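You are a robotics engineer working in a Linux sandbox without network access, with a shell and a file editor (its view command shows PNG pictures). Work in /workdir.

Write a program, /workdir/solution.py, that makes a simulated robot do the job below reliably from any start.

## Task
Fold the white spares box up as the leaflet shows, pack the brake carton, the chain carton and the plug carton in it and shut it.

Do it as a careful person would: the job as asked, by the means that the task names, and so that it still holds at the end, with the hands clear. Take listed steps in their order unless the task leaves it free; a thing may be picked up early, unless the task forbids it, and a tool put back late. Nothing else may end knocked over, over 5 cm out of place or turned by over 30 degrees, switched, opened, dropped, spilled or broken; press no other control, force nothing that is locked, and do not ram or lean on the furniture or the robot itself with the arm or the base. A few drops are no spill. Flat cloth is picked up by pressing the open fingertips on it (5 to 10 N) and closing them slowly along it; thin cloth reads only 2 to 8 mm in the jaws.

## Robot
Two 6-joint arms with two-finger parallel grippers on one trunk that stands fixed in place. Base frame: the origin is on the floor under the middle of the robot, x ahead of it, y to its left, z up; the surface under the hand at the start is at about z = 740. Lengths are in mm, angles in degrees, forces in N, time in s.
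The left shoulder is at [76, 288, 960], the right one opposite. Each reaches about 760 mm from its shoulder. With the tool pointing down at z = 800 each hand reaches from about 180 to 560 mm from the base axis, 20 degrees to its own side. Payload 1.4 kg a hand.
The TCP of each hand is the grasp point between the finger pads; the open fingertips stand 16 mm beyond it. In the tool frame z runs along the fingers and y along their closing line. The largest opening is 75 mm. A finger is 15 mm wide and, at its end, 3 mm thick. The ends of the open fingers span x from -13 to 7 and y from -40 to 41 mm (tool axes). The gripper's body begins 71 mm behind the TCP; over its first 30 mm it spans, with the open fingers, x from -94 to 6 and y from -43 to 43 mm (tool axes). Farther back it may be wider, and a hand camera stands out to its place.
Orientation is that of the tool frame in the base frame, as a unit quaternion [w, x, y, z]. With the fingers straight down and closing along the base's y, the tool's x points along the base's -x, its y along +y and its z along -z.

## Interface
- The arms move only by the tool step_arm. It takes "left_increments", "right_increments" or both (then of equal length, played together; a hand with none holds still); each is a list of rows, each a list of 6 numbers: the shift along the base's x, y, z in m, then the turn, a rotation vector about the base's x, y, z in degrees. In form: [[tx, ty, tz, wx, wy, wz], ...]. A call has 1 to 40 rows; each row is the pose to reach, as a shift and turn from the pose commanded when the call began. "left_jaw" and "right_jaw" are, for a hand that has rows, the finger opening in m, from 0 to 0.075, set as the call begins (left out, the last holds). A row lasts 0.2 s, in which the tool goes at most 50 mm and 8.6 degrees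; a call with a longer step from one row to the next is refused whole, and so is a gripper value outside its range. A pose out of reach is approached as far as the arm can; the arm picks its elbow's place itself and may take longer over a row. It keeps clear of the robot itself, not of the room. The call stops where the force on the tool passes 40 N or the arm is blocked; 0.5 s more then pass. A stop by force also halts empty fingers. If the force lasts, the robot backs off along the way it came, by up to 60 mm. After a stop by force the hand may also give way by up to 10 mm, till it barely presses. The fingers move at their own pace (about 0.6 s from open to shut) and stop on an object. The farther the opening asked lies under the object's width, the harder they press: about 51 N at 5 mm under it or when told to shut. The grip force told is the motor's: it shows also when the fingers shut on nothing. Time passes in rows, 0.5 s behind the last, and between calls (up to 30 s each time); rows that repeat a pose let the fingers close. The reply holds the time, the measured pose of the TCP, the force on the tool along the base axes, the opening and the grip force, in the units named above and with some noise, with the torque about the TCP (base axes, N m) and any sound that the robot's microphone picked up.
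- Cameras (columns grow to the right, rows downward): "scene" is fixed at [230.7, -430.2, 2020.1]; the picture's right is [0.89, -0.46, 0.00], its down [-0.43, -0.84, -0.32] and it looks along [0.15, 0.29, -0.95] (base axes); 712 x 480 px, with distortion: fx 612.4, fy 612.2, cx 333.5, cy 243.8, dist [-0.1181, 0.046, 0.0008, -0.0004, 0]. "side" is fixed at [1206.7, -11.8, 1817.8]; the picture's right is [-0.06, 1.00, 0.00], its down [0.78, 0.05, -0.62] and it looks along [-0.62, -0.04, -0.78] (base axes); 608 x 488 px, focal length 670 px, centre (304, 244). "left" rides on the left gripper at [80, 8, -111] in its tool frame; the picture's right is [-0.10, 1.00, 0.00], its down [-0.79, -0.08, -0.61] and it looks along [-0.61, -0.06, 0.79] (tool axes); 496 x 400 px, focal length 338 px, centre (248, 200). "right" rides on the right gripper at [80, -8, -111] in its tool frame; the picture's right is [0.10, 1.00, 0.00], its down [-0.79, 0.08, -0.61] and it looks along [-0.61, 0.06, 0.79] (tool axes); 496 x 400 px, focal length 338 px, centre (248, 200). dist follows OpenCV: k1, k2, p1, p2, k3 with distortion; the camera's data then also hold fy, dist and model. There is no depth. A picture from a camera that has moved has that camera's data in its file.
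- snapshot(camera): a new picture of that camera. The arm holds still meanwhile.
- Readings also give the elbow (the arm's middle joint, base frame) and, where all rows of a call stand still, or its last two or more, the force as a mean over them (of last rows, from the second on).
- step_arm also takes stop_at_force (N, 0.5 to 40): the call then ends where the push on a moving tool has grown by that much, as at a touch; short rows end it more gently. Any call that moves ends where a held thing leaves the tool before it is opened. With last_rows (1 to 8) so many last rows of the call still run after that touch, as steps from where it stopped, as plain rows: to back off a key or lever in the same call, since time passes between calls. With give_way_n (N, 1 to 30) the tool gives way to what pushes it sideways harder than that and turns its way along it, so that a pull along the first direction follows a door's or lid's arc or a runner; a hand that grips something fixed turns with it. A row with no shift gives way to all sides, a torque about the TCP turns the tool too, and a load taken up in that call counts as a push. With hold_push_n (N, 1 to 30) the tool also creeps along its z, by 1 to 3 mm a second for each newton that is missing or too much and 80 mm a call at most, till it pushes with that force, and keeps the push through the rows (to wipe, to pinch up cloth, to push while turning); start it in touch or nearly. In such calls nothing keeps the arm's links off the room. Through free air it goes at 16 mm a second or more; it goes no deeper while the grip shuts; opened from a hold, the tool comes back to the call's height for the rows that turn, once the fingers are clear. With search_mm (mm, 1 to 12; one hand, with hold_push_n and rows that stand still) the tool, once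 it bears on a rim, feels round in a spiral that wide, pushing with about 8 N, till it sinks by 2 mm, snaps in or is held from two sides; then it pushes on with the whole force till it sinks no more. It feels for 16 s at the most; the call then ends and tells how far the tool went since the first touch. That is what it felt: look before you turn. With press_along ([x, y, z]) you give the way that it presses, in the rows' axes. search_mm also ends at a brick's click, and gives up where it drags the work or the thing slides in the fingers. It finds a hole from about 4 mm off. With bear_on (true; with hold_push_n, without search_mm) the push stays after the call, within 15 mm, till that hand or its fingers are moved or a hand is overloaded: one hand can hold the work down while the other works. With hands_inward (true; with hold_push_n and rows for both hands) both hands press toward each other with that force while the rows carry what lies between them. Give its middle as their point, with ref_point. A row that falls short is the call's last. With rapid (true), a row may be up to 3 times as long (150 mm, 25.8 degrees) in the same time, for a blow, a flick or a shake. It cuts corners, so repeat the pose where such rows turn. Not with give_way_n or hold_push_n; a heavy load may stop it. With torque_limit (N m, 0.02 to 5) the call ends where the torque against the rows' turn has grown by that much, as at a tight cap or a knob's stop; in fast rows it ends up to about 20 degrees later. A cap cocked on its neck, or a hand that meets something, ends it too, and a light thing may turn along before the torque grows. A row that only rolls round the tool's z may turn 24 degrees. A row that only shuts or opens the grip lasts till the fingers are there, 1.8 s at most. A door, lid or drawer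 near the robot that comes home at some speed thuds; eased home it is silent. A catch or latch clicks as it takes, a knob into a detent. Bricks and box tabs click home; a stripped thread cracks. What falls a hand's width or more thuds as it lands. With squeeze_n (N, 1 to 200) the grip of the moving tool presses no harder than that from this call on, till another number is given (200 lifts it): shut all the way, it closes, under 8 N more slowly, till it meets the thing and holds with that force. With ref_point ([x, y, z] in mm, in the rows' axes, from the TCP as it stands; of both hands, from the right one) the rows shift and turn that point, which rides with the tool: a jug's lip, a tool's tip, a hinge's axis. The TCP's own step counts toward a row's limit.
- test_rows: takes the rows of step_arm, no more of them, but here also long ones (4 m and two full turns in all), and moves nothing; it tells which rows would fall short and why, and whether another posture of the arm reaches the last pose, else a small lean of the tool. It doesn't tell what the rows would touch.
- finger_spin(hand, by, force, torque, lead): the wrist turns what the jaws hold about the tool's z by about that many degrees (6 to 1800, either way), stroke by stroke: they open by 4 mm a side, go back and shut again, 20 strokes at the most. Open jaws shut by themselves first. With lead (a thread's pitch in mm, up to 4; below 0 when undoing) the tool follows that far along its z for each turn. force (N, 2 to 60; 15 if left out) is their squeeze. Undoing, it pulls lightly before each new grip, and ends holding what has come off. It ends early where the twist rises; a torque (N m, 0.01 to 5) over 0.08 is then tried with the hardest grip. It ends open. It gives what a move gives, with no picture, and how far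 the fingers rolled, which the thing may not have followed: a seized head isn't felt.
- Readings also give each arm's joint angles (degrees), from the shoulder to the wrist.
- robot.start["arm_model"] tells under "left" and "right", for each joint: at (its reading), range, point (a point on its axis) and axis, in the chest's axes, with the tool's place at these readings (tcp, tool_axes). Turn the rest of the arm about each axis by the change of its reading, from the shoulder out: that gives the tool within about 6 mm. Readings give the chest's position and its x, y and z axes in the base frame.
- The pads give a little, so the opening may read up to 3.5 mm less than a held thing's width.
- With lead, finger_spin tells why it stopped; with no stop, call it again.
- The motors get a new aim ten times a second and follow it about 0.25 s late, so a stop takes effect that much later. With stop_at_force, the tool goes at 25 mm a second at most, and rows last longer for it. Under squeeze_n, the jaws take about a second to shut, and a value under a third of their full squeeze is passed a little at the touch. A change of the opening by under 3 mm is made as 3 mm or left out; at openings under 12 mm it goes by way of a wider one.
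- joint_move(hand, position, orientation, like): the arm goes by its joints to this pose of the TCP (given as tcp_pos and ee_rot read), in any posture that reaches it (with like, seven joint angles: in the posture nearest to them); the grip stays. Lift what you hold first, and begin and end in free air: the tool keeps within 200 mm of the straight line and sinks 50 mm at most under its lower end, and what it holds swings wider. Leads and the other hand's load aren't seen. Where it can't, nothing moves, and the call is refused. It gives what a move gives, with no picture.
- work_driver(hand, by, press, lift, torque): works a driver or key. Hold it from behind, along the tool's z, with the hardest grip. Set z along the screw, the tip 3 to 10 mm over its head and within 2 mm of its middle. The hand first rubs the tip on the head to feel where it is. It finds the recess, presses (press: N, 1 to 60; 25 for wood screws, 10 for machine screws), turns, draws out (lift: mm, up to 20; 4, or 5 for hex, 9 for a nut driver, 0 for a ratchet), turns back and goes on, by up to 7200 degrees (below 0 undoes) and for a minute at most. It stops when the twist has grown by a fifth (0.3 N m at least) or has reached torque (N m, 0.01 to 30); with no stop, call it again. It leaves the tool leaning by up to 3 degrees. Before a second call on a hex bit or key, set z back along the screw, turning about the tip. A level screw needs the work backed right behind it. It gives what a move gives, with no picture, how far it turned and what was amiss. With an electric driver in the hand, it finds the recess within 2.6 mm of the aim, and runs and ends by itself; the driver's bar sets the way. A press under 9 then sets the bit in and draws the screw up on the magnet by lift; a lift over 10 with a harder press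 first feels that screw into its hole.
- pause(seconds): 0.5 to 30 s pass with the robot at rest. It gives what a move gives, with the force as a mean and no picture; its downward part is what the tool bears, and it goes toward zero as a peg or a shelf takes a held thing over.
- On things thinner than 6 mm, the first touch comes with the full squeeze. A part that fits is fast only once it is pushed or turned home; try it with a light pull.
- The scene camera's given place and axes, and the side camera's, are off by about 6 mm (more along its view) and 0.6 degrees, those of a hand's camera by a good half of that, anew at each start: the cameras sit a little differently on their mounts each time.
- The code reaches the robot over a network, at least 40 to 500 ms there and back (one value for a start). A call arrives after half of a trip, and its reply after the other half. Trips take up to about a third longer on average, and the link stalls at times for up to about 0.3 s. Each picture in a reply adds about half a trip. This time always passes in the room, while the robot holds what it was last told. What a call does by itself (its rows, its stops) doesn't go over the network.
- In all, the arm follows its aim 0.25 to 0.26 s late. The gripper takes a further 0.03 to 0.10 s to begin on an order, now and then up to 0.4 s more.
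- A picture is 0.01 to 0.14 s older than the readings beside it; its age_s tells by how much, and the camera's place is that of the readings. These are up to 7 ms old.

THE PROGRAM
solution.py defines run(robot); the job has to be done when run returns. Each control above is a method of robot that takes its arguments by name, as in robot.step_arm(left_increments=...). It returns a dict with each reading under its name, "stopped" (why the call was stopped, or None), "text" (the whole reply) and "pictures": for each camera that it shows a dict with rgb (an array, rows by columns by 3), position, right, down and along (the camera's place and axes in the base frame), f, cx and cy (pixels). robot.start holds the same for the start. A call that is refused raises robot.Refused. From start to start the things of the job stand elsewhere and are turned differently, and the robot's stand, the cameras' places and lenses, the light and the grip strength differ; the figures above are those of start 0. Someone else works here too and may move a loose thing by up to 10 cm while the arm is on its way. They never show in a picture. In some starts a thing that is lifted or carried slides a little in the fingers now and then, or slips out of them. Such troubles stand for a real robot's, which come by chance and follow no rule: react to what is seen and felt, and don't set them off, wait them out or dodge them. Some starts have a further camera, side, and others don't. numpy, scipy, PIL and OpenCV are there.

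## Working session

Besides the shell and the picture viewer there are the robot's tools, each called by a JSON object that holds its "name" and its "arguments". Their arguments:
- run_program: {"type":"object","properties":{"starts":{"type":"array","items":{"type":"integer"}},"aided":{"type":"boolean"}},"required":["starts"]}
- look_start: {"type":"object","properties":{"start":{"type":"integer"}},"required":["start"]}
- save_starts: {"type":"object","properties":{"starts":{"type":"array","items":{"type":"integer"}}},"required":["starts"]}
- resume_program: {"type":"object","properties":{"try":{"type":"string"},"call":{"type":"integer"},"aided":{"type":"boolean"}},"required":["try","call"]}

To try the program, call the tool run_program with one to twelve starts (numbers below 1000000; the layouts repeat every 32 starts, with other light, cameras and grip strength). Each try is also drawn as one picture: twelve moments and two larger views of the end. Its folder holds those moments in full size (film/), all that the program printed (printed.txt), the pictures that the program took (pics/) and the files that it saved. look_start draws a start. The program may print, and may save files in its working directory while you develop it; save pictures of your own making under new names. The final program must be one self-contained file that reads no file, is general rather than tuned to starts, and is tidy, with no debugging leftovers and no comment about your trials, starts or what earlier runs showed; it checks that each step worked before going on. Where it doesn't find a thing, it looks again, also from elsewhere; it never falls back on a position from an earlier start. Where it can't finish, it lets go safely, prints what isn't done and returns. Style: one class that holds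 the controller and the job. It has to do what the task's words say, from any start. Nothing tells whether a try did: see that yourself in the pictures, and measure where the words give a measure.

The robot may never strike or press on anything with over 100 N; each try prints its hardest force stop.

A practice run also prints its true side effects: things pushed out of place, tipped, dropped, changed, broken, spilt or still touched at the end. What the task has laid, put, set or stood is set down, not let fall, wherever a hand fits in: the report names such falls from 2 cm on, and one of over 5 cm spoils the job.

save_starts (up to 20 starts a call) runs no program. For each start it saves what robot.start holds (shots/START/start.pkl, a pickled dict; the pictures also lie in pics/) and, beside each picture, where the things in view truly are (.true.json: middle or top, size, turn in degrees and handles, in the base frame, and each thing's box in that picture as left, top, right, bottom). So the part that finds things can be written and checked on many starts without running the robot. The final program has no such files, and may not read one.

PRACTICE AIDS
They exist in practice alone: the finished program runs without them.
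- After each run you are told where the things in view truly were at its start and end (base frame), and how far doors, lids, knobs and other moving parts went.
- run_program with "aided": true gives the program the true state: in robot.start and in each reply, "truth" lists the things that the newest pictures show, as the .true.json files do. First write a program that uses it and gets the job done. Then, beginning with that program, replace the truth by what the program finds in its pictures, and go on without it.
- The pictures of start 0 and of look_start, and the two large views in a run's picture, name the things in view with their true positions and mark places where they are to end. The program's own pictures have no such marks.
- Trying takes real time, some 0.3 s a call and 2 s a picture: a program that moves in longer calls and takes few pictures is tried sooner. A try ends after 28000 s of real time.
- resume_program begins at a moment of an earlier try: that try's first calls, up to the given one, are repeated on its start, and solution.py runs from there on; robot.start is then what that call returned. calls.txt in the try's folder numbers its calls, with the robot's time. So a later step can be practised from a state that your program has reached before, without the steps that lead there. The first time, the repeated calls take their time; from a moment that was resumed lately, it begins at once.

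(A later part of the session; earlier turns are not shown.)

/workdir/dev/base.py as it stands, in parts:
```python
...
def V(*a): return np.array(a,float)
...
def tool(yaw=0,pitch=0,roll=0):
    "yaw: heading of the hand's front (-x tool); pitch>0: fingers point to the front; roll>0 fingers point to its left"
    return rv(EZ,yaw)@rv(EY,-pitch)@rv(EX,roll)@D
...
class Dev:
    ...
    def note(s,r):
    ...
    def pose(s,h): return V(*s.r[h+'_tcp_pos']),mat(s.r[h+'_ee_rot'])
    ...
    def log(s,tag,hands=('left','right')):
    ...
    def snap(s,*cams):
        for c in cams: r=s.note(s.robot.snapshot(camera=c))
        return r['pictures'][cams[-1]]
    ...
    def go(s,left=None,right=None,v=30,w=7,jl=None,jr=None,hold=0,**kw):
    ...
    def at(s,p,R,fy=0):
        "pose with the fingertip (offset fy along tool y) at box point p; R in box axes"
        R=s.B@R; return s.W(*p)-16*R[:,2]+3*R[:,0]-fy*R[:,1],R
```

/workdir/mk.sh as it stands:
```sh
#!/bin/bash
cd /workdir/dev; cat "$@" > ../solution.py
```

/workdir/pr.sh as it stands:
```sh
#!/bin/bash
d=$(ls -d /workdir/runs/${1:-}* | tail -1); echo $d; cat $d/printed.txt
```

{"name": "run_program", "arguments": {"starts": [0], "aided": true}}

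```text
start 0: the program ran to its end; ended at 30 s after 21 calls; force stops 0; side effects: spares box is still touched; picture: runs/013_start0/film.png
truly, at the start (base frame, mm): white spares box middle [360.0, 78.0, 741.0], turned -78.0 degrees; brake carton middle [439.0, -321.0, 762.0], turned 18.0 degrees; white spares box inside top [362.0, 79.0, 743.0], turned -78.0 degrees; chain carton middle [419.0, -238.0, 761.0], turned 8.0 degrees; plug carton middle [398.0, -156.0, 763.0], turned 17.0 degrees; white spares box front wall middle [262.0, 58.0, 741.0], turned to -0.0 degrees (shut 90.0, open 0.0); spares board middle [420.0, -243.0, 746.0], turned 14.0 degrees; white spares box wall top middle [235.0, 52.0, 741.0], turned to -0.0 degrees (shut 90.0, open 0.0); white spares box inner wall middle [208.0, 47.0, 741.0], turned to 0.0 degrees (shut 90.0, open 0.0); white spares box left side middle [335.0, 196.0, 741.0], turned to 0.0 degrees (shut 90.0, open 0.0); white spares box right side middle [385.0, -40.0, 741.0], turned to 0.0 degrees (shut 90.0, open 0.0); white spares box left front ear middle [235.0, 175.0, 741.0], turned to -0.0 degrees (shut 90.0, open 0.0); white spares box right front ear middle [285.0, -61.0, 741.0], turned to -0.0 degrees (shut 90.0, open 0.0); white spares box back wall middle [459.0, 99.0, 741.0], turned to -0.0 degrees (shut 90.0, open 0.0); white spares box left back ear middle [434.0, 217.0, 741.0], turned to 0.0 degrees (shut 90.0, open 0.0); white spares box right back ear middle [483.0, -19.0, 741.0], turned to 0.0 degrees (shut 90.0, open 0.0)
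truly, at the end (base frame, mm): white spares box middle [361.0, 79.0, 741.0], turned -78.0 degrees; brake carton middle [439.0, -321.0, 762.0], turned 18.0 degrees; white spares box inside top [362.0, 79.0, 743.0], turned -78.0 degrees; chain carton middle [419.0, -238.0, 761.0], turned 8.0 degrees; plug carton middle [398.0, -156.0, 763.0], turned 17.0 degrees; white spares box right side middle [386.0, -39.0, 742.0], turned to 0.1 degrees (shut 90.0, open 0.0); white spares box right back ear middle [484.0, -18.0, 742.0], turned to 0.1 degrees (shut 90.0, open 0.0); white spares box back wall middle [459.0, 100.0, 741.0], turned to 0.1 degrees (shut 90.0, open 0.0); white spares box right front ear middle [285.0, -60.0, 742.0], turned to 0.0 degrees (shut 90.0, open 0.0); white spares box front wall middle [262.0, 58.0, 742.0], turned to -0.0 degrees (shut 90.0, open 0.0); white spares box wall top middle [235.0, 53.0, 742.0], turned to -0.0 degrees (shut 90.0, open 0.0); white spares box right lid wing middle [578.0, 12.0, 742.0], turned to 0.0 degrees (shut 90.0, open 0.0); white spares box lid middle [553.0, 119.0, 742.0], turned to -0.1 degrees (shut 90.0, open 0.0); white spares box inner wall middle [209.0, 47.0, 742.0], turned to -0.0 degrees (shut 90.0, open 0.0); white spares box left side middle [336.0, 197.0, 742.0], turned to 0.0 degrees (shut 90.0, open 0.0); white spares box left back ear middle [434.0, 218.0, 742.0], turned to 0.0 degrees (shut 90.0, open 0.0)
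truly, parts that move: white spares box front wall turns from 90 (shut) to 0 (open) degrees: -0 at the start, -0 to -0 on the way, -0 at the end; white spares box wall top turns from 90 (shut) to 0 (open) degrees: -0 at the start, -0 to -0 on the way, -0 at the end; white spares box inner wall turns from 90 (shut) to 0 (open) degrees: 0 at the start, 0 to 0 on the way, -0 at the end; white spares box left side turns from 90 (shut) to 0 (open) degrees: 0 at the start, 0 to 0 on the way, 0 at the end; white spares box right side turns from 90 (shut) to 0 (open) degrees: 0 at the start, 0 to 0.1 on the way, 0.1 at the end; white spares box left front ear turns from 90 (shut) to 0 (open) degrees: -0 at the start, -0 to -0 on the way, -0 at the end; white spares box right front ear turns from 90 (shut) to 0 (open) degrees: -0 at the start, -0 to -0 on the way, 0 at the end; white spares box back wall turns from 90 (shut) to 0 (open) degrees: -0 at the start, -0 to 0.1 on the way, 0.1 at the end
[10] above: l tip[-117.  -136.    60.7] F[0.9 0.7 7.8] e[ 0.4 -0.5  0. ] w75 r tip[60.2 30.3  3.3] F[ 4.6 -7.8 22.6] e[-0.3 -0.1 -0.3] w0 box[360.0, 78.0, 741.0],-78.0,t0  | left hand SHORT: row 2 (row 2: the arm would meet the robot's body; short by 4.0 mm and 0.0 degrees)
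[11] touch: l tip[-116.1 -135.8   59.8] F[1.  1.1 5.4] e[ 0.4 -0.4  0. ] w75 box[360.0, 79.0, 741.0],-78.0,t0  | left hand SHORT: row 2 (row 2: the arm would meet the robot's body; short by 5.0 mm and 0.0 degrees)
[13] in: l tip[-118.4 -129.5   58.8] F[-2.4 -1.4  0. ] e[ 0.4 -0.   0.2] w75 
[14] in: l tip[-119.4 -123.2   58.1] F[-3.  -2.7  0.7] e[0.3 0.1 0.3] w75 
[16] in: l tip[-118.3 -116.4   57.9] F[-2.5 -1.7  0.7] e[0.3 0.1 0.4] w75 
[18] in: l tip[-118.9 -109.5   56.6] F[-1.5 -1.5  0. ] e[0.3 0.1 0.4] w75 
[19] up: l tip[-118.2 -109.4   60.7] F[ 1.2 -0.6 -2.2] e[ 0.4 -0.   0.4] w75 
[20] up: l tip[-117.8 -109.8   69.5] F[ 0.1  0.7 -2.1] e[0.2 0.  0.1] w75 
[22] up: l tip[-117.6 -107.8   81. ] F[ 0.6 -0.6 -1.7] e[ 0.4 -0.   0.4] w75 box[361.0, 79.0, 741.0],-78.0,t0 
[23] up: l tip[-117.7 -104.7   89.7] F[ 1.4 -0.3 -3. ] e[ 0.4 -0.   0.2] w75 
[25] up: l tip[-117.8 -100.    97.8] F[-0.2 -0.4 -1.8] e[ 0.4 -0.   0.4] w75 
[26] up: l tip[-117.6  -92.2  104.7] F[-0.3 -0.8 -1.9] e[ 0.4 -0.   0.4] w75 
[28] up: l tip[-118.   -85.6  109.9] F[-2.2 -2.3 -0.1] e[ 0.4 -0.2  0.2] w75 
[30] off: l tip[-119.4  -94.3  202. ] F[-0.5  0.7 -1.8] e[ 0.2 -0.  -0.2] w75
```

```bash
cd /workdir; ./pr.sh | head -14; python3 mont.py last left,right,side 0.8 3 '1:'
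```

```text
/workdir/runs/013_start0
[10] above: l tip[-117.  -136.    60.7] F[0.9 0.7 7.8] e[ 0.4 -0.5  0. ] w75 r tip[60.2 30.3  3.3] F[ 4.6 -7.8 22.6] e[-0.3 -0.1 -0.3] w0 box[360.0, 78.0, 741.0],-78.0,t0  | left hand SHORT: row 2 (row 2: the arm would meet the robot's body; short by 4.0 mm and 0.0 degrees)
[11] touch: l tip[-116.1 -135.8   59.8] F[1.  1.1 5.4] e[ 0.4 -0.4  0. ] w75 box[360.0, 79.0, 741.0],-78.0,t0  | left hand SHORT: row 2 (row 2: the arm would meet the robot's body; short by 5.0 mm and 0.0 degrees)
[13] in: l tip[-118.4 -129.5   58.8] F[-2.4 -1.4  0. ] e[ 0.4 -0.   0.2] w75 
[14] in: l tip[-119.4 -123.2   58.1] F[-3.  -2.7  0.7] e[0.3 0.1 0.3] w75 
[16] in: l tip[-118.3 -116.4   57.9] F[-2.5 -1.7  0.7] e[0.3 0.1 0.4] w75 
[18] in: l tip[-118.9 -109.5   56.6] F[-1.5 -1.5  0. ] e[0.3 0.1 0.4] w75 
[19] up: l tip[-118.2 -109.4   60.7] F[ 1.2 -0.6 -2.2] e[ 0.4 -0.   0.4] w75 
[20] up: l tip[-117.8 -109.8   69.5] F[ 0.1  0.7 -2.1] e[0.2 0.  0.1] w75 
[22] up: l tip[-117.6 -107.8   81. ] F[ 0.6 -0.6 -1.7] e[ 0.4 -0.   0.4] w75 box[361.0, 79.0, 741.0],-78.0,t0 
[23] up: l tip[-117.7 -104.7   89.7] F[ 1.4 -0.3 -3. ] e[ 0.4 -0.   0.2] w75 
[25] up: l tip[-117.8 -100.    97.8] F[-0.2 -0.4 -1.8] e[ 0.4 -0.   0.4] w75 
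[26] up: l tip[-117.6  -92.2  104.7] F[-0.3 -0.8 -1.9] e[ 0.4 -0.   0.4] w75 
[28] up: l tip[-118.   -85.6  109.9] F[-2.2 -2.3 -0.1] e[ 0.4 -0.2  0.2] w75 
/workdir/runs/013_start0 3
```

```bash
cd /workdir; cat > dev/e1.py <<'EOF'
def run(robot):
    s=Dev(robot); s.snap('side'); 
    Rr=tool(135,25); L=['left']
    Rl=tool(0,0,-12); fy=37.5; s.fy=fy
    s.go(left=s.at((-127,133,100),Rl,fy),jl=75)
    s.go(right=[s.at((70,-30,100),Rr),s.at((70,-30,10),Rr)],jr=0)
    s.go(right=[s.cmd['right']],hold=5,hold_push_n=25,bear_on=True,press_along=[0,0,-1])
    s.go(left=s.at((-127,133,10),Rl,fy)); s.log('above')
    s.go(left=s.at((-127,133,-15),Rl,fy),v=3,stop_at_force=6); s.log('touch',L)
    p,R=s.cmd['left']; s.snap('left')
    for i in range(4):
        fz=s.r['left_contact_force'][2]
        p=p+s.B@V(0,-6,0.5 if i==0 else np.clip((fz-4)*0.4,-1,3)); s.go(left=(p,R),v=2); s.log('in',L)
    for a in range(5,66,10):
        t=np.radians(a); s.go(left=(p+s.B@V(0,-55*(1-np.cos(t))+a*0.15,55*np.sin(t)),R),v=3); s.log('up',L)
    s.snap('left')
    s.go(left=(s.pose('left')[0]+s.B@V(0,10,20),R)); s.log('off',L)
    Rl=tool(0,0,-20)
    def arc(b,r=40): 
        t=np.radians(b); return s.at((-122,73.5+r*np.cos(t)+1.5*np.sin(t),1.5+r*np.sin(t)-1.5*np.cos(t)),Rl,fy)
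    a0=s.ang['lbe']
    if a0>12:
        s.go(left=[s.at((-122,140,70),Rl,fy),s.at((-122,140,7),Rl,fy),arc(10)],v=12)
        for a in (70,90,110,130,150):
            s.go(left=[arc(b) for b in np.linspace(max(10,s.ang['lbe']-10),a,6)],v=8,hold=1); s.log(f'fold {a}',L)
            s.go(left=[arc(b) for b in np.linspace(a,10,10)],v=8,hold=1); s.log(f'back',L)
        s.note(robot.pause(seconds=10)); s.log('wait',L)
        s.note(robot.pause(seconds=20)); s.log('wait',L)
        s.snap('left','side')
EOF
./mk.sh base.py e1.py
```

```text
(no output)
```

{"name": "run_program", "arguments": {"starts": [0], "aided": true}}

```text
start 0: the program ran to its end; ended at 29 s after 20 calls; force stops 0; side effects: spares box is still touched; picture: runs/014_start0/film.png
truly, at the start (base frame, mm): white spares box middle [360.0, 78.0, 741.0], turned -78.0 degrees; brake carton middle [439.0, -321.0, 762.0], turned 18.0 degrees; white spares box inside top [362.0, 79.0, 743.0], turned -78.0 degrees; chain carton middle [419.0, -238.0, 761.0], turned 8.0 degrees; plug carton middle [398.0, -156.0, 763.0], turned 17.0 degrees; white spares box front wall middle [262.0, 58.0, 741.0], turned to -0.0 degrees (shut 90.0, open 0.0); spares board middle [420.0, -243.0, 746.0], turned 14.0 degrees; white spares box wall top middle [235.0, 52.0, 741.0], turned to -0.0 degrees (shut 90.0, open 0.0); white spares box inner wall middle [208.0, 47.0, 741.0], turned to 0.0 degrees (shut 90.0, open 0.0); white spares box left side middle [335.0, 196.0, 741.0], turned to 0.0 degrees (shut 90.0, open 0.0); white spares box right side middle [385.0, -40.0, 741.0], turned to 0.0 degrees (shut 90.0, open 0.0); white spares box left front ear middle [235.0, 175.0,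 741.0], turned to -0.0 degrees (shut 90.0, open 0.0); white spares box right front ear middle [285.0, -61.0, 741.0], turned to -0.0 degrees (shut 90.0, open 0.0); white spares box back wall middle [459.0, 99.0, 741.0], turned to -0.0 degrees (shut 90.0, open 0.0); white spares box left back ear middle [434.0, 217.0, 741.0], turned to 0.0 degrees (shut 90.0, open 0.0); white spares box right back ear middle [483.0, -19.0, 741.0], turned to 0.0 degrees (shut 90.0, open 0.0)
truly, at the end (base frame, mm): white spares box middle [360.0, 80.0, 741.0], turned -78.0 degrees; brake carton middle [439.0, -321.0, 762.0], turned 18.0 degrees; white spares box inside top [362.0, 80.0, 743.0], turned -78.0 degrees; chain carton middle [419.0, -238.0, 761.0], turned 8.0 degrees; plug carton middle [398.0, -156.0, 763.0], turned 17.0 degrees; white spares box right side middle [386.0, -38.0, 741.0], turned to 0.1 degrees (shut 90.0, open 0.0); white spares box right front ear middle [286.0, -60.0, 742.0], turned to 0.0 degrees (shut 90.0, open 0.0); white spares box left back ear middle [432.0, 219.0, 747.0], turned to 11.2 degrees (shut 90.0, open 0.0); white spares box front wall middle [262.0, 58.0, 742.0], turned to 0.0 degrees (shut 90.0, open 0.0); white spares box left side middle [335.0, 198.0, 741.0], turned to -0.0 degrees (shut 90.0, open 0.0); white spares box wall top middle [235.0, 52.0, 742.0], turned to -0.0 degrees (shut 90.0, open 0.0); white spares box inner wall middle [209.0, 47.0, 742.0], turned to -0.0 degrees (shut 90.0, open 0.0); white spares box right back ear middle [484.0, -17.0, 742.0], turned to 0.0 degrees (shut 90.0, open 0.0); white spares box back wall middle [459.0, 101.0, 741.0], turned to 0.0 degrees (shut 90.0, open 0.0); white spares box left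 lid wing middle [532.0, 230.0, 742.0], turned to -0.0 degrees (shut 90.0, open 0.0); white spares box left front ear middle [235.0, 176.0, 742.0], turned to 0.0 degrees (shut 90.0, open 0.0)
truly, parts that move: white spares box front wall turns from 90 (shut) to 0 (open) degrees: -0 at the start, -0 to -0 on the way, 0 at the end; white spares box wall top turns from 90 (shut) to 0 (open) degrees: -0 at the start, -0 to -0 on the way, -0 at the end; white spares box inner wall turns from 90 (shut) to 0 (open) degrees: 0 at the start, 0 to 0 on the way, -0 at the end; white spares box left side turns from 90 (shut) to 0 (open) degrees: 0 at the start, 0 to 0.1 on the way, -0 at the end; white spares box right side turns from 90 (shut) to 0 (open) degrees: 0 at the start, 0 to 0.1 on the way, 0.1 at the end; white spares box left front ear turns from 90 (shut) to 0 (open) degrees: -0 at the start, -0 to -0 on the way, 0 at the end; white spares box right front ear turns from 90 (shut) to 0 (open) degrees: -0 at the start, -0 to -0 on the way, 0 at the end; white spares box back wall turns from 90 (shut) to 0 (open) degrees: -0 at the start, -0 to -0 on the way, 0 at the end
[10] above: l tip[-126.3  132.5   11.1] F[ 0.6 -0.3  2.3] e[-0.1 -0.2  0.3] w75 r tip[ 71.2 -31.    3.8] F[ 4.5 -5.8 25.7] e[-0.3 -0.2 -0.4] w0 box[360.0, 79.0, 741.0],-78.0,t0 
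[12] touch: l tip[-125.9  132.9   -0.6] F[ 1.9  3.7 -0.4] e[0. 0. 0.] w75  | stopped in row 6 (left hand): touch; the commanded pose now lies on the row's line, as far along as the tool g
[14] in: l tip[-125.3  130.8   -0.5] F[ 2.5  6.1 -0.4] e[ 0.9 -0.4 -0.2] w75 
[15] in: l tip[-125.5  126.9   -0.9] F[ 2.1  5.9 -0.5] e[ 1.5 -0.3 -0.6] w75 
[17] in: l tip[-125.2  126.2   -1.2] F[ 0.2  8.  -2. ] e[ 2.6 -0.2 -1. ] w75 
[18] in: l tip[-125.5  125.7   -1.9] F[1.4 7.2 0.7] e[ 3.6 -0.2 -1.2] w75 
[20] up: l tip[-125.6  125.5    1.2] F[-1.7  3.1 -1.7] e[ 3.8 -0.  -1.1] w75 lbe=2.9
[21] up: l tip[-126.   124.4    9.8] F[-3.   3.6 -2.5] e[ 3.7  0.1 -1.2] w75 lbe=11.8
[23] up: l tip[-126.7  121.3   20. ] F[-1.9  0.5 -0.1] e[ 3.3  0.4 -1.1] w75 lbe=22.8
[24] up: l tip[-126.6  117.2   28.4] F[ 1.6  7.3 -1.6] e[ 3.2  0.3 -1.1] w75 lbe=31.6
[25] up: l tip[-127.3  101.1   34.7] F[ 1.3  4.4 -1.2] e[ 0.6  0.3 -0.6] w75 lbe=11.2
[27] up: l tip[-127.    95.1   41.3] F[ 1.8  4.2 -1.5] e[ 0.5  0.2 -0.4] w75 box[360.0, 80.0, 741.0],-78.0,t0 lbe=11.2
[28] up: l tip[-127.2   87.7   47.1] F[ 1.8  3.8 -1.3] e[ 0.5  0.2 -0.6] w75 lbe=11.2
[29] off: l tip[-131.    95.6   64.4] F[ 1.  -0.3 -2.4] e[ 0.2  0.3 -0. ] w75 lbe=11.2
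```

```bash
cd /workdir; ./pr.sh | head -14; python3 mont.py last left,right,side 0.8 4 '1:'
```

```text
/workdir/runs/014_start0
[10] above: l tip[-126.3  132.5   11.1] F[ 0.6 -0.3  2.3] e[-0.1 -0.2  0.3] w75 r tip[ 71.2 -31.    3.8] F[ 4.5 -5.8 25.7] e[-0.3 -0.2 -0.4] w0 box[360.0, 79.0, 741.0],-78.0,t0 
[12] touch: l tip[-125.9  132.9   -0.6] F[ 1.9  3.7 -0.4] e[0. 0. 0.] w75  | stopped in row 6 (left hand): touch; the commanded pose now lies on the row's line, as far along as the tool g
[14] in: l tip[-125.3  130.8   -0.5] F[ 2.5  6.1 -0.4] e[ 0.9 -0.4 -0.2] w75 
[15] in: l tip[-125.5  126.9   -0.9] F[ 2.1  5.9 -0.5] e[ 1.5 -0.3 -0.6] w75 
[17] in: l tip[-125.2  126.2   -1.2] F[ 0.2  8.  -2. ] e[ 2.6 -0.2 -1. ] w75 
[18] in: l tip[-125.5  125.7   -1.9] F[1.4 7.2 0.7] e[ 3.6 -0.2 -1.2] w75 
[20] up: l tip[-125.6  125.5    1.2] F[-1.7  3.1 -1.7] e[ 3.8 -0.  -1.1] w75 lbe=2.9
[21] up: l tip[-126.   124.4    9.8] F[-3.   3.6 -2.5] e[ 3.7  0.1 -1.2] w75 lbe=11.8
[23] up: l tip[-126.7  121.3   20. ] F[-1.9  0.5 -0.1] e[ 3.3  0.4 -1.1] w75 lbe=22.8
[24] up: l tip[-126.6  117.2   28.4] F[ 1.6  7.3 -1.6] e[ 3.2  0.3 -1.1] w75 lbe=31.6
[25] up: l tip[-127.3  101.1   34.7] F[ 1.3  4.4 -1.2] e[ 0.6  0.3 -0.6] w75 lbe=11.2
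[27] up: l tip[-127.    95.1   41.3] F[ 1.8  4.2 -1.5] e[ 0.5  0.2 -0.4] w75 box[360.0, 80.0, 741.0],-78.0,t0 lbe=11.2
[28] up: l tip[-127.2   87.7   47.1] F[ 1.8  3.8 -1.3] e[ 0.5  0.2 -0.6] w75 lbe=11.2
/workdir/runs/014_start0 2
```

```bash
cd /workdir; cat > dev/e2.py <<'EOF'
def run(robot):
    s=Dev(robot); print(list(robot.start.keys())); s.snap('left'); 
    L=['left']; fy=37.5; s.fy=fy
    Rl=tool(0,0,-35)
    def arc(b,r=42,R=Rl): 
        t=np.radians(b); return s.at((-124,73.5+r*np.cos(t)+1.5*np.sin(t),1.5+r*np.sin(t)-1.5*np.cos(t)),R,fy)
    s.go(left=[s.at((-126,136,70),Rl,fy),s.at((-126,136,4),Rl,fy),s.at((-124,122,4),Rl,fy),arc(15)],v=8); s.log('under')
    for a in (50,70,90,110,130,150):
        s.go(left=[arc(b) for b in np.linspace(max(10,s.ang['lbe']-10),a,6)],v=8,hold=1); s.log(f'fold {a}',L)
        s.go(left=[arc(b) for b in np.linspace(a,max(10,a-60),6)],v=8,hold=1); s.log(f'back',L)
    s.note(robot.pause(seconds=10)); s.log('wait',L)
    s.note(robot.pause(seconds=20)); s.log('wait',L)
    s.snap('left','side')
EOF
./mk.sh base.py e2.py
```

```text
(no output)
```

{"name": "resume_program", "arguments": {"try": "014_start0", "call": 20, "aided": true}}

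```text
start 0: the program ran to its end; ended at 103 s after 18 calls; force stops 0; side effects: spares box is still touched; picture: runs/015_start0/film.png
truly, at the start (base frame, mm): white spares box middle [360.0, 78.0, 741.0], turned -78.0 degrees; brake carton middle [439.0, -321.0, 762.0], turned 18.0 degrees; white spares box inside top [362.0, 79.0, 743.0], turned -78.0 degrees; chain carton middle [419.0, -238.0, 761.0], turned 8.0 degrees; plug carton middle [398.0, -156.0, 763.0], turned 17.0 degrees; white spares box front wall middle [262.0, 58.0, 741.0], turned to -0.0 degrees (shut 90.0, open 0.0); spares board middle [420.0, -243.0, 746.0], turned 14.0 degrees; white spares box wall top middle [235.0, 52.0, 741.0], turned to -0.0 degrees (shut 90.0, open 0.0); white spares box inner wall middle [208.0, 47.0, 741.0], turned to 0.0 degrees (shut 90.0, open 0.0); white spares box left side middle [335.0, 196.0, 741.0], turned to 0.0 degrees (shut 90.0, open 0.0); white spares box right side middle [385.0, -40.0, 741.0], turned to 0.0 degrees (shut 90.0, open 0.0); white spares box left front ear middle [235.0, 175.0, 741.0], turned to -0.0 degrees (shut 90.0, open 0.0); white spares box right front ear middle [285.0, -61.0, 741.0], turned to -0.0 degrees (shut 90.0, open 0.0); white spares box back wall middle [459.0, 99.0, 741.0], turned to -0.0 degrees (shut 90.0, open 0.0); white spares box left back ear middle [434.0, 217.0, 741.0], turned to 0.0 degrees (shut 90.0, open 0.0); white spares box right back ear middle [483.0, -19.0, 741.0], turned to 0.0 degrees (shut 90.0, open 0.0)
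truly, at the end (base frame, mm): white spares box middle [363.0, 83.0, 741.0], turned -78.0 degrees; brake carton middle [439.0, -321.0, 762.0], turned 18.0 degrees; white spares box inside top [365.0, 83.0, 743.0], turned -78.0 degrees; chain carton middle [419.0, -238.0, 761.0], turned 8.0 degrees; plug carton middle [398.0, -156.0, 763.0], turned 17.0 degrees; white spares box right side middle [389.0, -35.0, 742.0], turned to 0.1 degrees (shut 90.0, open 0.0); white spares box right front ear middle [289.0, -56.0, 742.0], turned to 0.1 degrees (shut 90.0, open 0.0); white spares box front wall middle [265.0, 62.0, 742.0], turned to 0.1 degrees (shut 90.0, open 0.0); white spares box wall top middle [238.0, 56.0, 742.0], turned to -0.0 degrees (shut 90.0, open 0.0); white spares box left back ear middle [435.0, 222.0, 747.0], turned to 11.2 degrees (shut 90.0, open 0.0); white spares box left side middle [337.0, 201.0, 742.0], turned to -0.0 degrees (shut 90.0, open 0.0); white spares box inner wall middle [212.0, 50.0, 742.0], turned to -0.0 degrees (shut 90.0, open 0.0); white spares box right back ear middle [487.0, -13.0, 742.0], turned to 0.0 degrees (shut 90.0, open 0.0); white spares box back wall middle [462.0, 105.0, 741.0], turned to 0.0 degrees (shut 90.0, open 0.0); white spares box left lid wing middle [534.0, 233.0, 742.0], turned to -0.0 degrees (shut 90.0, open 0.0); white spares box left front ear middle [237.0, 179.0, 742.0], turned to -0.0 degrees (shut 90.0, open 0.0)
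truly, parts that move: white spares box front wall turns from 90 (shut) to 0 (open) degrees: -0 at the start, -0 to 0.1 on the way, 0.1 at the end; white spares box wall top turns from 90 (shut) to 0 (open) degrees: -0 at the start, -0 to -0 on the way, -0 at the end; white spares box inner wall turns from 90 (shut) to 0 (open) degrees: 0 at the start, 0 to 0 on the way, -0 at the end; white spares box left side turns from 90 (shut) to 0 (open) degrees: 0 at the start, 0 to 0.1 on the way, -0 at the end; white spares box right side turns from 90 (shut) to 0 (open) degrees: 0 at the start, 0 to 0.1 on the way, 0.1 at the end; white spares box left front ear turns from 90 (shut) to 0 (open) degrees: -0 at the start, -0 to -0 on the way, -0 at the end; white spares box right front ear turns from 90 (shut) to 0 (open) degrees: -0 at the start, -0 to 0.1 on the way, 0.1 at the end; white spares box back wall turns from 90 (shut) to 0 (open) degrees: -0 at the start, -0 to -0 on the way, 0 at the end
['stopped', 'text', 'clock', 'left_tcp_pos', 'left_ee_rot', 'left_contact_force', 'left_ft_torque', 'left_width', 'left_gripper_force', 'left_joint angles', 'left_elbow', 'right_tcp_pos', 'right_ee_rot', 'right_contact_force', 'right_still pressing with', 'right_ft_torque', 'right_width', 'right_gripper_force', 'right_joint angles', 'right_elbow', "left joints allow a turn about the tool's z of", 'chest position', 'chest axes', 'truth', 'pictures', 'arm_model']
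[32] under: l tip[-127.1  121.1   71.3] F[-2.4 -6.2 -0.1] e[10.1  0.3  0.1] w75 r tip[ 71.3 -30.2   3.5] F[ 4.9 -5.9 26.5] e[-0.1  0.1  0. ] w0 box[360.0, 80.0, 741.0],-78.0,t0 lbe=11.2 | left hand SHORT: row 5 (row 5: joint 4 at its end (1 is at the shoulder); short by 8.0 mm and 3.0 degrees)
[34] fold 50: l tip[-128.3  108.9   89.3] F[ 2.5  5.5 -1.8] e[10.3 -0.2 -0.2] w75 lbe=11.2
[36] back: l tip[-125.5  119.7   70.1] F[-1.7 -6.   1.7] e[10.   0.   0.1] w75 lbe=11.2
[39] fold 70: l tip[-127.2   94.2   99. ] F[ 1.8  5.5 -0.8] e[ 9.9 -0.2 -0.2] w75 box[361.0, 80.0, 741.0],-78.0,t0 lbe=11.2
[42] back: l tip[-124.1  119.9   67.3] F[-1.4 -2.7  0.9] e[ 9.8 -0.3  0.1] w75 lbe=11.2
[45] fold 90: l tip[-128.4   81.4  101.2] F[ 0.9  4.  -1.5] e[ 9.6 -0.  -0.4] w75 lbe=11.2
[48] back: l tip[-125.1  113.5   80.5] F[-1.3 -4.1 -0.1] e[ 9.8 -0.2  0.3] w75 box[361.0, 81.0, 741.0],-78.0,t0 lbe=11.2
[52] fold 110: l tip[-127.4   65.3   99.4] F[-1.4  0.1 -0.6] e[ 9.5 -0.1 -0.5] w75 lbe=11.2
[55] back: l tip[-125.3  105.4   91.7] F[-1.3 -4.2  0.4] e[ 9.8 -0.4  0.2] w75 lbe=11.2
[60] fold 130: l tip[-126.8   53.9   93.5] F[ 1.5  4.3 -1.1] e[ 9.5 -0.1 -0.5] w75 lbe=11.2
[63] back: l tip[-124.7   94.5  100.4] F[-2.1 -5.8 -1. ] e[ 9.9 -0.5  0.2] w75 box[362.0, 81.0, 741.0],-78.0,t0 lbe=11.2
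[68] fold 150: l tip[-126.3   44.2   81.6] F[-0.   0.8 -0.5] e[ 9.6 -0.  -0.5] w75 box[362.0, 82.0, 741.0],-78.0,t0 lbe=11.2
[71] back: l tip[-126.    80.7  102.8] F[-2.1 -4.9  0.8] e[ 9.9 -0.5  0.2] w75 lbe=11.2
[82] wait: l tip[-126.1   80.9  102.7] F[-1.6 -3.6  0.6] e[ 9.9 -0.5  0.2] w75 lbe=11.2
[102] wait: l tip[-125.4   79.8  102.5] F[ 0.  -1.7 -1. ] e[ 9.9 -0.5  0.2] w75 box[363.0, 83.0, 741.0],-78.0,t0 lbe=11.2
```

```bash
cd /workdir; ./pr.sh | head -8; python3 mont.py last left,right,side 0.8 4 
```

```text
/workdir/runs/015_start0
['stopped', 'text', 'clock', 'left_tcp_pos', 'left_ee_rot', 'left_contact_force', 'left_ft_torque', 'left_width', 'left_gripper_force', 'left_joint angles', 'left_elbow', 'right_tcp_pos', 'right_ee_rot', 'right_contact_force', 'right_still pressing with', 'right_ft_torque', 'right_width', 'right_gripper_force', 'right_joint angles', 'right_elbow', "left joints allow a turn about the tool's z of", 'chest position', 'chest axes', 'truth', 'pictures', 'arm_model']
[32] under: l tip[-127.1  121.1   71.3] F[-2.4 -6.2 -0.1] e[10.1  0.3  0.1] w75 r tip[ 71.3 -30.2   3.5] F[ 4.9 -5.9 26.5] e[-0.1  0.1  0. ] w0 box[360.0, 80.0, 741.0],-78.0,t0 lbe=11.2 | left hand SHORT: row 5 (row 5: joint 4 at its end (1 is at the shoulder); short by 8.0 mm and 3.0 degrees)
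[34] fold 50: l tip[-128.3  108.9   89.3] F[ 2.5  5.5 -1.8] e[10.3 -0.2 -0.2] w75 lbe=11.2
[36] back: l tip[-125.5  119.7   70.1] F[-1.7 -6.   1.7] e[10.   0.   0.1] w75 lbe=11.2
[39] fold 70: l tip[-127.2   94.2   99. ] F[ 1.8  5.5 -0.8] e[ 9.9 -0.2 -0.2] w75 box[361.0, 80.0, 741.0],-78.0,t0 lbe=11.2
[42] back: l tip[-124.1  119.9   67.3] F[-1.4 -2.7  0.9] e[ 9.8 -0.3  0.1] w75 lbe=11.2
[45] fold 90: l tip[-128.4   81.4  101.2] F[ 0.9  4.  -1.5] e[ 9.6 -0.  -0.4] w75 lbe=11.2
/workdir/runs/015_start0 3
```

```bash
cd /workdir; ls; ls dev runs; cat dev/base.py; cat dev/e2.py; cat mk.sh pr.sh mont.py
```

```text
blank_med.npy
dev
kin.py
lib0.py
mk.sh
mont.py
pics
pr.sh
runs
shots
solution.py
start0
dev:
base.py
e1.py
e2.py

runs:
003_start0
004_start19
005_start0
006_start0
007_start0
008_start0
009_start0
010_start0
011_start0
012_start0
013_start0
014_start0
015_start0
import numpy as np, cv2, json
from scipy.spatial.transform import Rotation as Rot
np.set_printoptions(precision=1,suppress=True,linewidth=200)
def rv(axis,deg):
    a=np.asarray(axis,float); a=a/np.linalg.norm(a)
    return Rot.from_rotvec(a*np.radians(deg)).as_matrix()
def V(*a): return np.array(a,float)
EX,EY,EZ=np.eye(3)
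D=np.diag([-1.,1,-1])
def quat(R):
    q=Rot.from_matrix(R).as_quat(); return [q[3],q[0],q[1],q[2]]
def mat(q): return Rot.from_quat([q[1],q[2],q[3],q[0]]).as_matrix()
def tool(yaw=0,pitch=0,roll=0):
    "yaw: heading of the hand's front (-x tool); pitch>0: fingers point to the front; roll>0 fingers point to its left"
    return rv(EZ,yaw)@rv(EY,-pitch)@rv(EX,roll)@D
SH={'left front ear':'lfe','right front ear':'rfe','left back ear':'lbe','right back ear':'rbe','left side':'ls','right side':'rs','front wall':'fw','wall top':'wt','inner wall':'iw','back wall':'bw','lid':'lid','left lid wing':'lw','right lid wing':'rw','lid flap':'flap'}
class Dev:
    def __init__(s,robot):
        s.robot=robot; s.fy=0; s.r=robot.start; s.T={}; s.ang={}; s.note(s.r)
        s.cmd={h:s.pose(h) for h in ('left','right')}
    def note(s,r):
        if 'left_tcp_pos' in r: s.r=r
        s.fresh={}
        for t in r.get('truth',[]) or []:
            s.T[t['name']]=t
            n=t['name'].replace('white spares box ','')
            if n in SH: s.ang[SH[n]]=t['now']; s.fresh[SH[n]]=t['now']
        if 'white spares box' in s.T:
            b=s.T['white spares box']; s.c=V(*b['centre']); s.c[2]=740; s.yaw=b['yaw']; s.B=rv(EZ,s.yaw)
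        return r
    def W(s,*p): return s.c+s.B@V(*p)
    def Bx(s,p): return s.B.T@(p-s.c)
    def pose(s,h): return V(*s.r[h+'_tcp_pos']),mat(s.r[h+'_ee_rot'])
    def tip(s,h):
        p,R=s.pose(h); return p+16*R[:,2]-3*R[:,0]
    def log(s,tag,hands=('left','right')):
        r=s.r; b=s.T.get('white spares box',{})
        o=f"[{r.get('clock'):.0f}] {tag}: "
        for h in hands: o+=f"{h[0]} tip{s.Bx(s.tip(h)+s.fy*s.pose(h)[1][:,1]*(h=='left'))} F{s.B.T@V(*r[h+'_contact_force'])} e{s.B.T@Rot.from_matrix(s.pose(h)[1]@s.cmd[h][1].T).as_rotvec(degrees=True)} w{r[h+'_width']:.0f} "
        bb=f"box{b.get('centre')},{b.get('yaw')},t{b.get('tilt')} "; o+=(bb if bb!=getattr(s,'bb','') else ''); s.bb=bb
        o+=' '.join(f'{k}={v:.1f}' for k,v in s.fresh.items() if abs(v)>0.25)
        for l in r['text'].split('\n'):
            if not l.startswith(('clock','left_','right_','chest','left joints','right joints','truth','stops so far')): o+=' | '+l.replace('the force on the tool changed by as much as was asked','touch').replace('out of reach, approached as far as the arm can','SHORT')[:110]
        print(o)
    def snap(s,*cams):
        for c in cams: r=s.note(s.robot.snapshot(camera=c))
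        return r['pictures'][cams[-1]]
    def jm(s,h,p,R):
        s.note(s.robot.joint_move(hand=h,position=[float(x) for x in p],orientation=[float(x) for x in quat(R)])); s.cmd[h]=(V(*p),R)
    def go(s,left=None,right=None,v=30,w=7,jl=None,jr=None,hold=0,**kw):
        P={h:([x] if isinstance(x,tuple) else list(x)) for h,x in (('left',left),('right',right)) if x is not None}
        n=max(len(x) for x in P.values())
        for h in P: P[h]=[s.cmd[h]]+P[h]+[P[h][-1] if P[h] else s.cmd[h]]*(n-len(P[h]))
        rows={h:[] for h in P}
        for i in range(n):
            k=1
            for h in P:
                (a,A),(b,Bm)=P[h][i],P[h][i+1]
                k=max(k,np.linalg.norm(b-a)/v,np.degrees(Rot.from_matrix(Bm@A.T).magnitude())/w)
            k=int(np.ceil(k-1e-6))
            for h in P:
                (a,A),(b,Bm)=P[h][i],P[h][i+1]; d=Rot.from_matrix(Bm@A.T).as_rotvec()
                rows[h]+=[(a+(b-a)*j/k,Rot.from_rotvec(d*j/k).as_matrix()@A) for j in range(1,k+1)]
        for h in P: rows[h]+=[rows[h][-1] if rows[h] else s.cmd[h]]*hold
        N=len(rows[h])
        for i in range(0,N,40):
            a=dict(kw)
            for h in P:
                p0,R0=s.cmd[h]
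                a[h+'_increments']=[[float(x) for x in np.r_[(p-p0)/1000,np.degrees(Rot.from_matrix(R@R0.T).as_rotvec())]] for p,R in rows[h][i:i+40]]
            if jl is not None: a['left_jaw']=jl/1000
            if jr is not None: a['right_jaw']=jr/1000
            r=s.note(s.robot.step_arm(**a))
            for h in P: s.cmd[h]=rows[h][i:i+40][-1]
            if r['stopped']:
                for h in P: s.cmd[h]=s.pose(h)
                return r
        return r
    def at(s,p,R,fy=0):
        "pose with the fingertip (offset fy along tool y) at box point p; R in box axes"
        R=s.B@R; return s.W(*p)-16*R[:,2]+3*R[:,0]-fy*R[:,1],R
def run(robot):
    s=Dev(robot); print(list(robot.start.keys())); s.snap('left'); 
    L=['left']; fy=37.5; s.fy=fy
    Rl=tool(0,0,-35)
    def arc(b,r=42,R=Rl): 
        t=np.radians(b); return s.at((-124,73.5+r*np.cos(t)+1.5*np.sin(t),1.5+r*np.sin(t)-1.5*np.cos(t)),R,fy)
    s.go(left=[s.at((-126,136,70),Rl,fy),s.at((-126,136,4),Rl,fy),s.at((-124,122,4),Rl,fy),arc(15)],v=8); s.log('under')
    for a in (50,70,90,110,130,150):
        s.go(left=[arc(b) for b in np.linspace(max(10,s.ang['lbe']-10),a,6)],v=8,hold=1); s.log(f'fold {a}',L)
        s.go(left=[arc(b) for b in np.linspace(a,max(10,a-60),6)],v=8,hold=1); s.log(f'back',L)
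    s.note(robot.pause(seconds=10)); s.log('wait',L)
    s.note(robot.pause(seconds=20)); s.log('wait',L)
    s.snap('left','side')
#!/bin/bash
cd /workdir/dev; cat "$@" > ../solution.py
#!/bin/bash
d=$(ls -d /workdir/runs/${1:-}* | tail -1); echo $d; cat $d/printed.txt
import sys,glob,cv2,numpy as np,os
# mont.py RUN(or 'last') pattern [scale] [cols] ; pattern e.g. 'left,right' or '012_left,side'
run=sys.argv[1]
if run=='last': run=sorted(glob.glob('/workdir/runs/*'))[-1]
else: run=glob.glob('/workdir/runs/'+run+'*')[0]
pats=sys.argv[2].split(',');sc=float(sys.argv[3]) if len(sys.argv)>3 else 1;cols=int(sys.argv[4]) if len(sys.argv)>4 else 3
fs=[f for f in sorted(glob.glob(run+'/pics/*.png')) if any(p in os.path.basename(f) for p in pats) and not os.path.basename(f).startswith('000')]
if len(sys.argv)>5: fs=eval('fs['+sys.argv[5]+']')
ims=[]
for f in fs:
    im=cv2.imread(f);n=os.path.basename(f)[:-4]
    if 'left' in n or 'right' in n: im=cv2.rotate(im,cv2.ROTATE_180)
    elif 'side' in n:
        import json
        p=json.load(open(f[:-4]+'.json'));c=np.array(eval(os.environ.get('C','[380,80,780]')))-p['position'];u=p['cx']+p['f']*(c@p['right'])/(c@p['along']);v=p['cy']+p['f']*(c@p['down'])/(c@p['along'])
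        z=float(os.environ.get('Z',2));im=cv2.warpAffine(im,np.array([[z,0,248-z*u],[0,z,200-z*v]]),(496,400),flags=cv2.INTER_CUBIC)
    else: im=cv2.resize(im,(496,400),interpolation=cv2.INTER_AREA)
    im=cv2.resize(im,None,fx=sc,fy=sc,interpolation=cv2.INTER_AREA if sc<1 else cv2.INTER_CUBIC);cv2.putText(im,n,(3,16),0,0.55,(0,255,255),2);ims.append(im)
cols=min(cols,len(ims))
while len(ims)%cols: ims.append(np.zeros_like(ims[0]))
cv2.imwrite('/tmp/a.png',np.vstack([np.hstack(ims[i:i+cols]) for i in range(0,len(ims),cols)]));print(run,len(fs))
```

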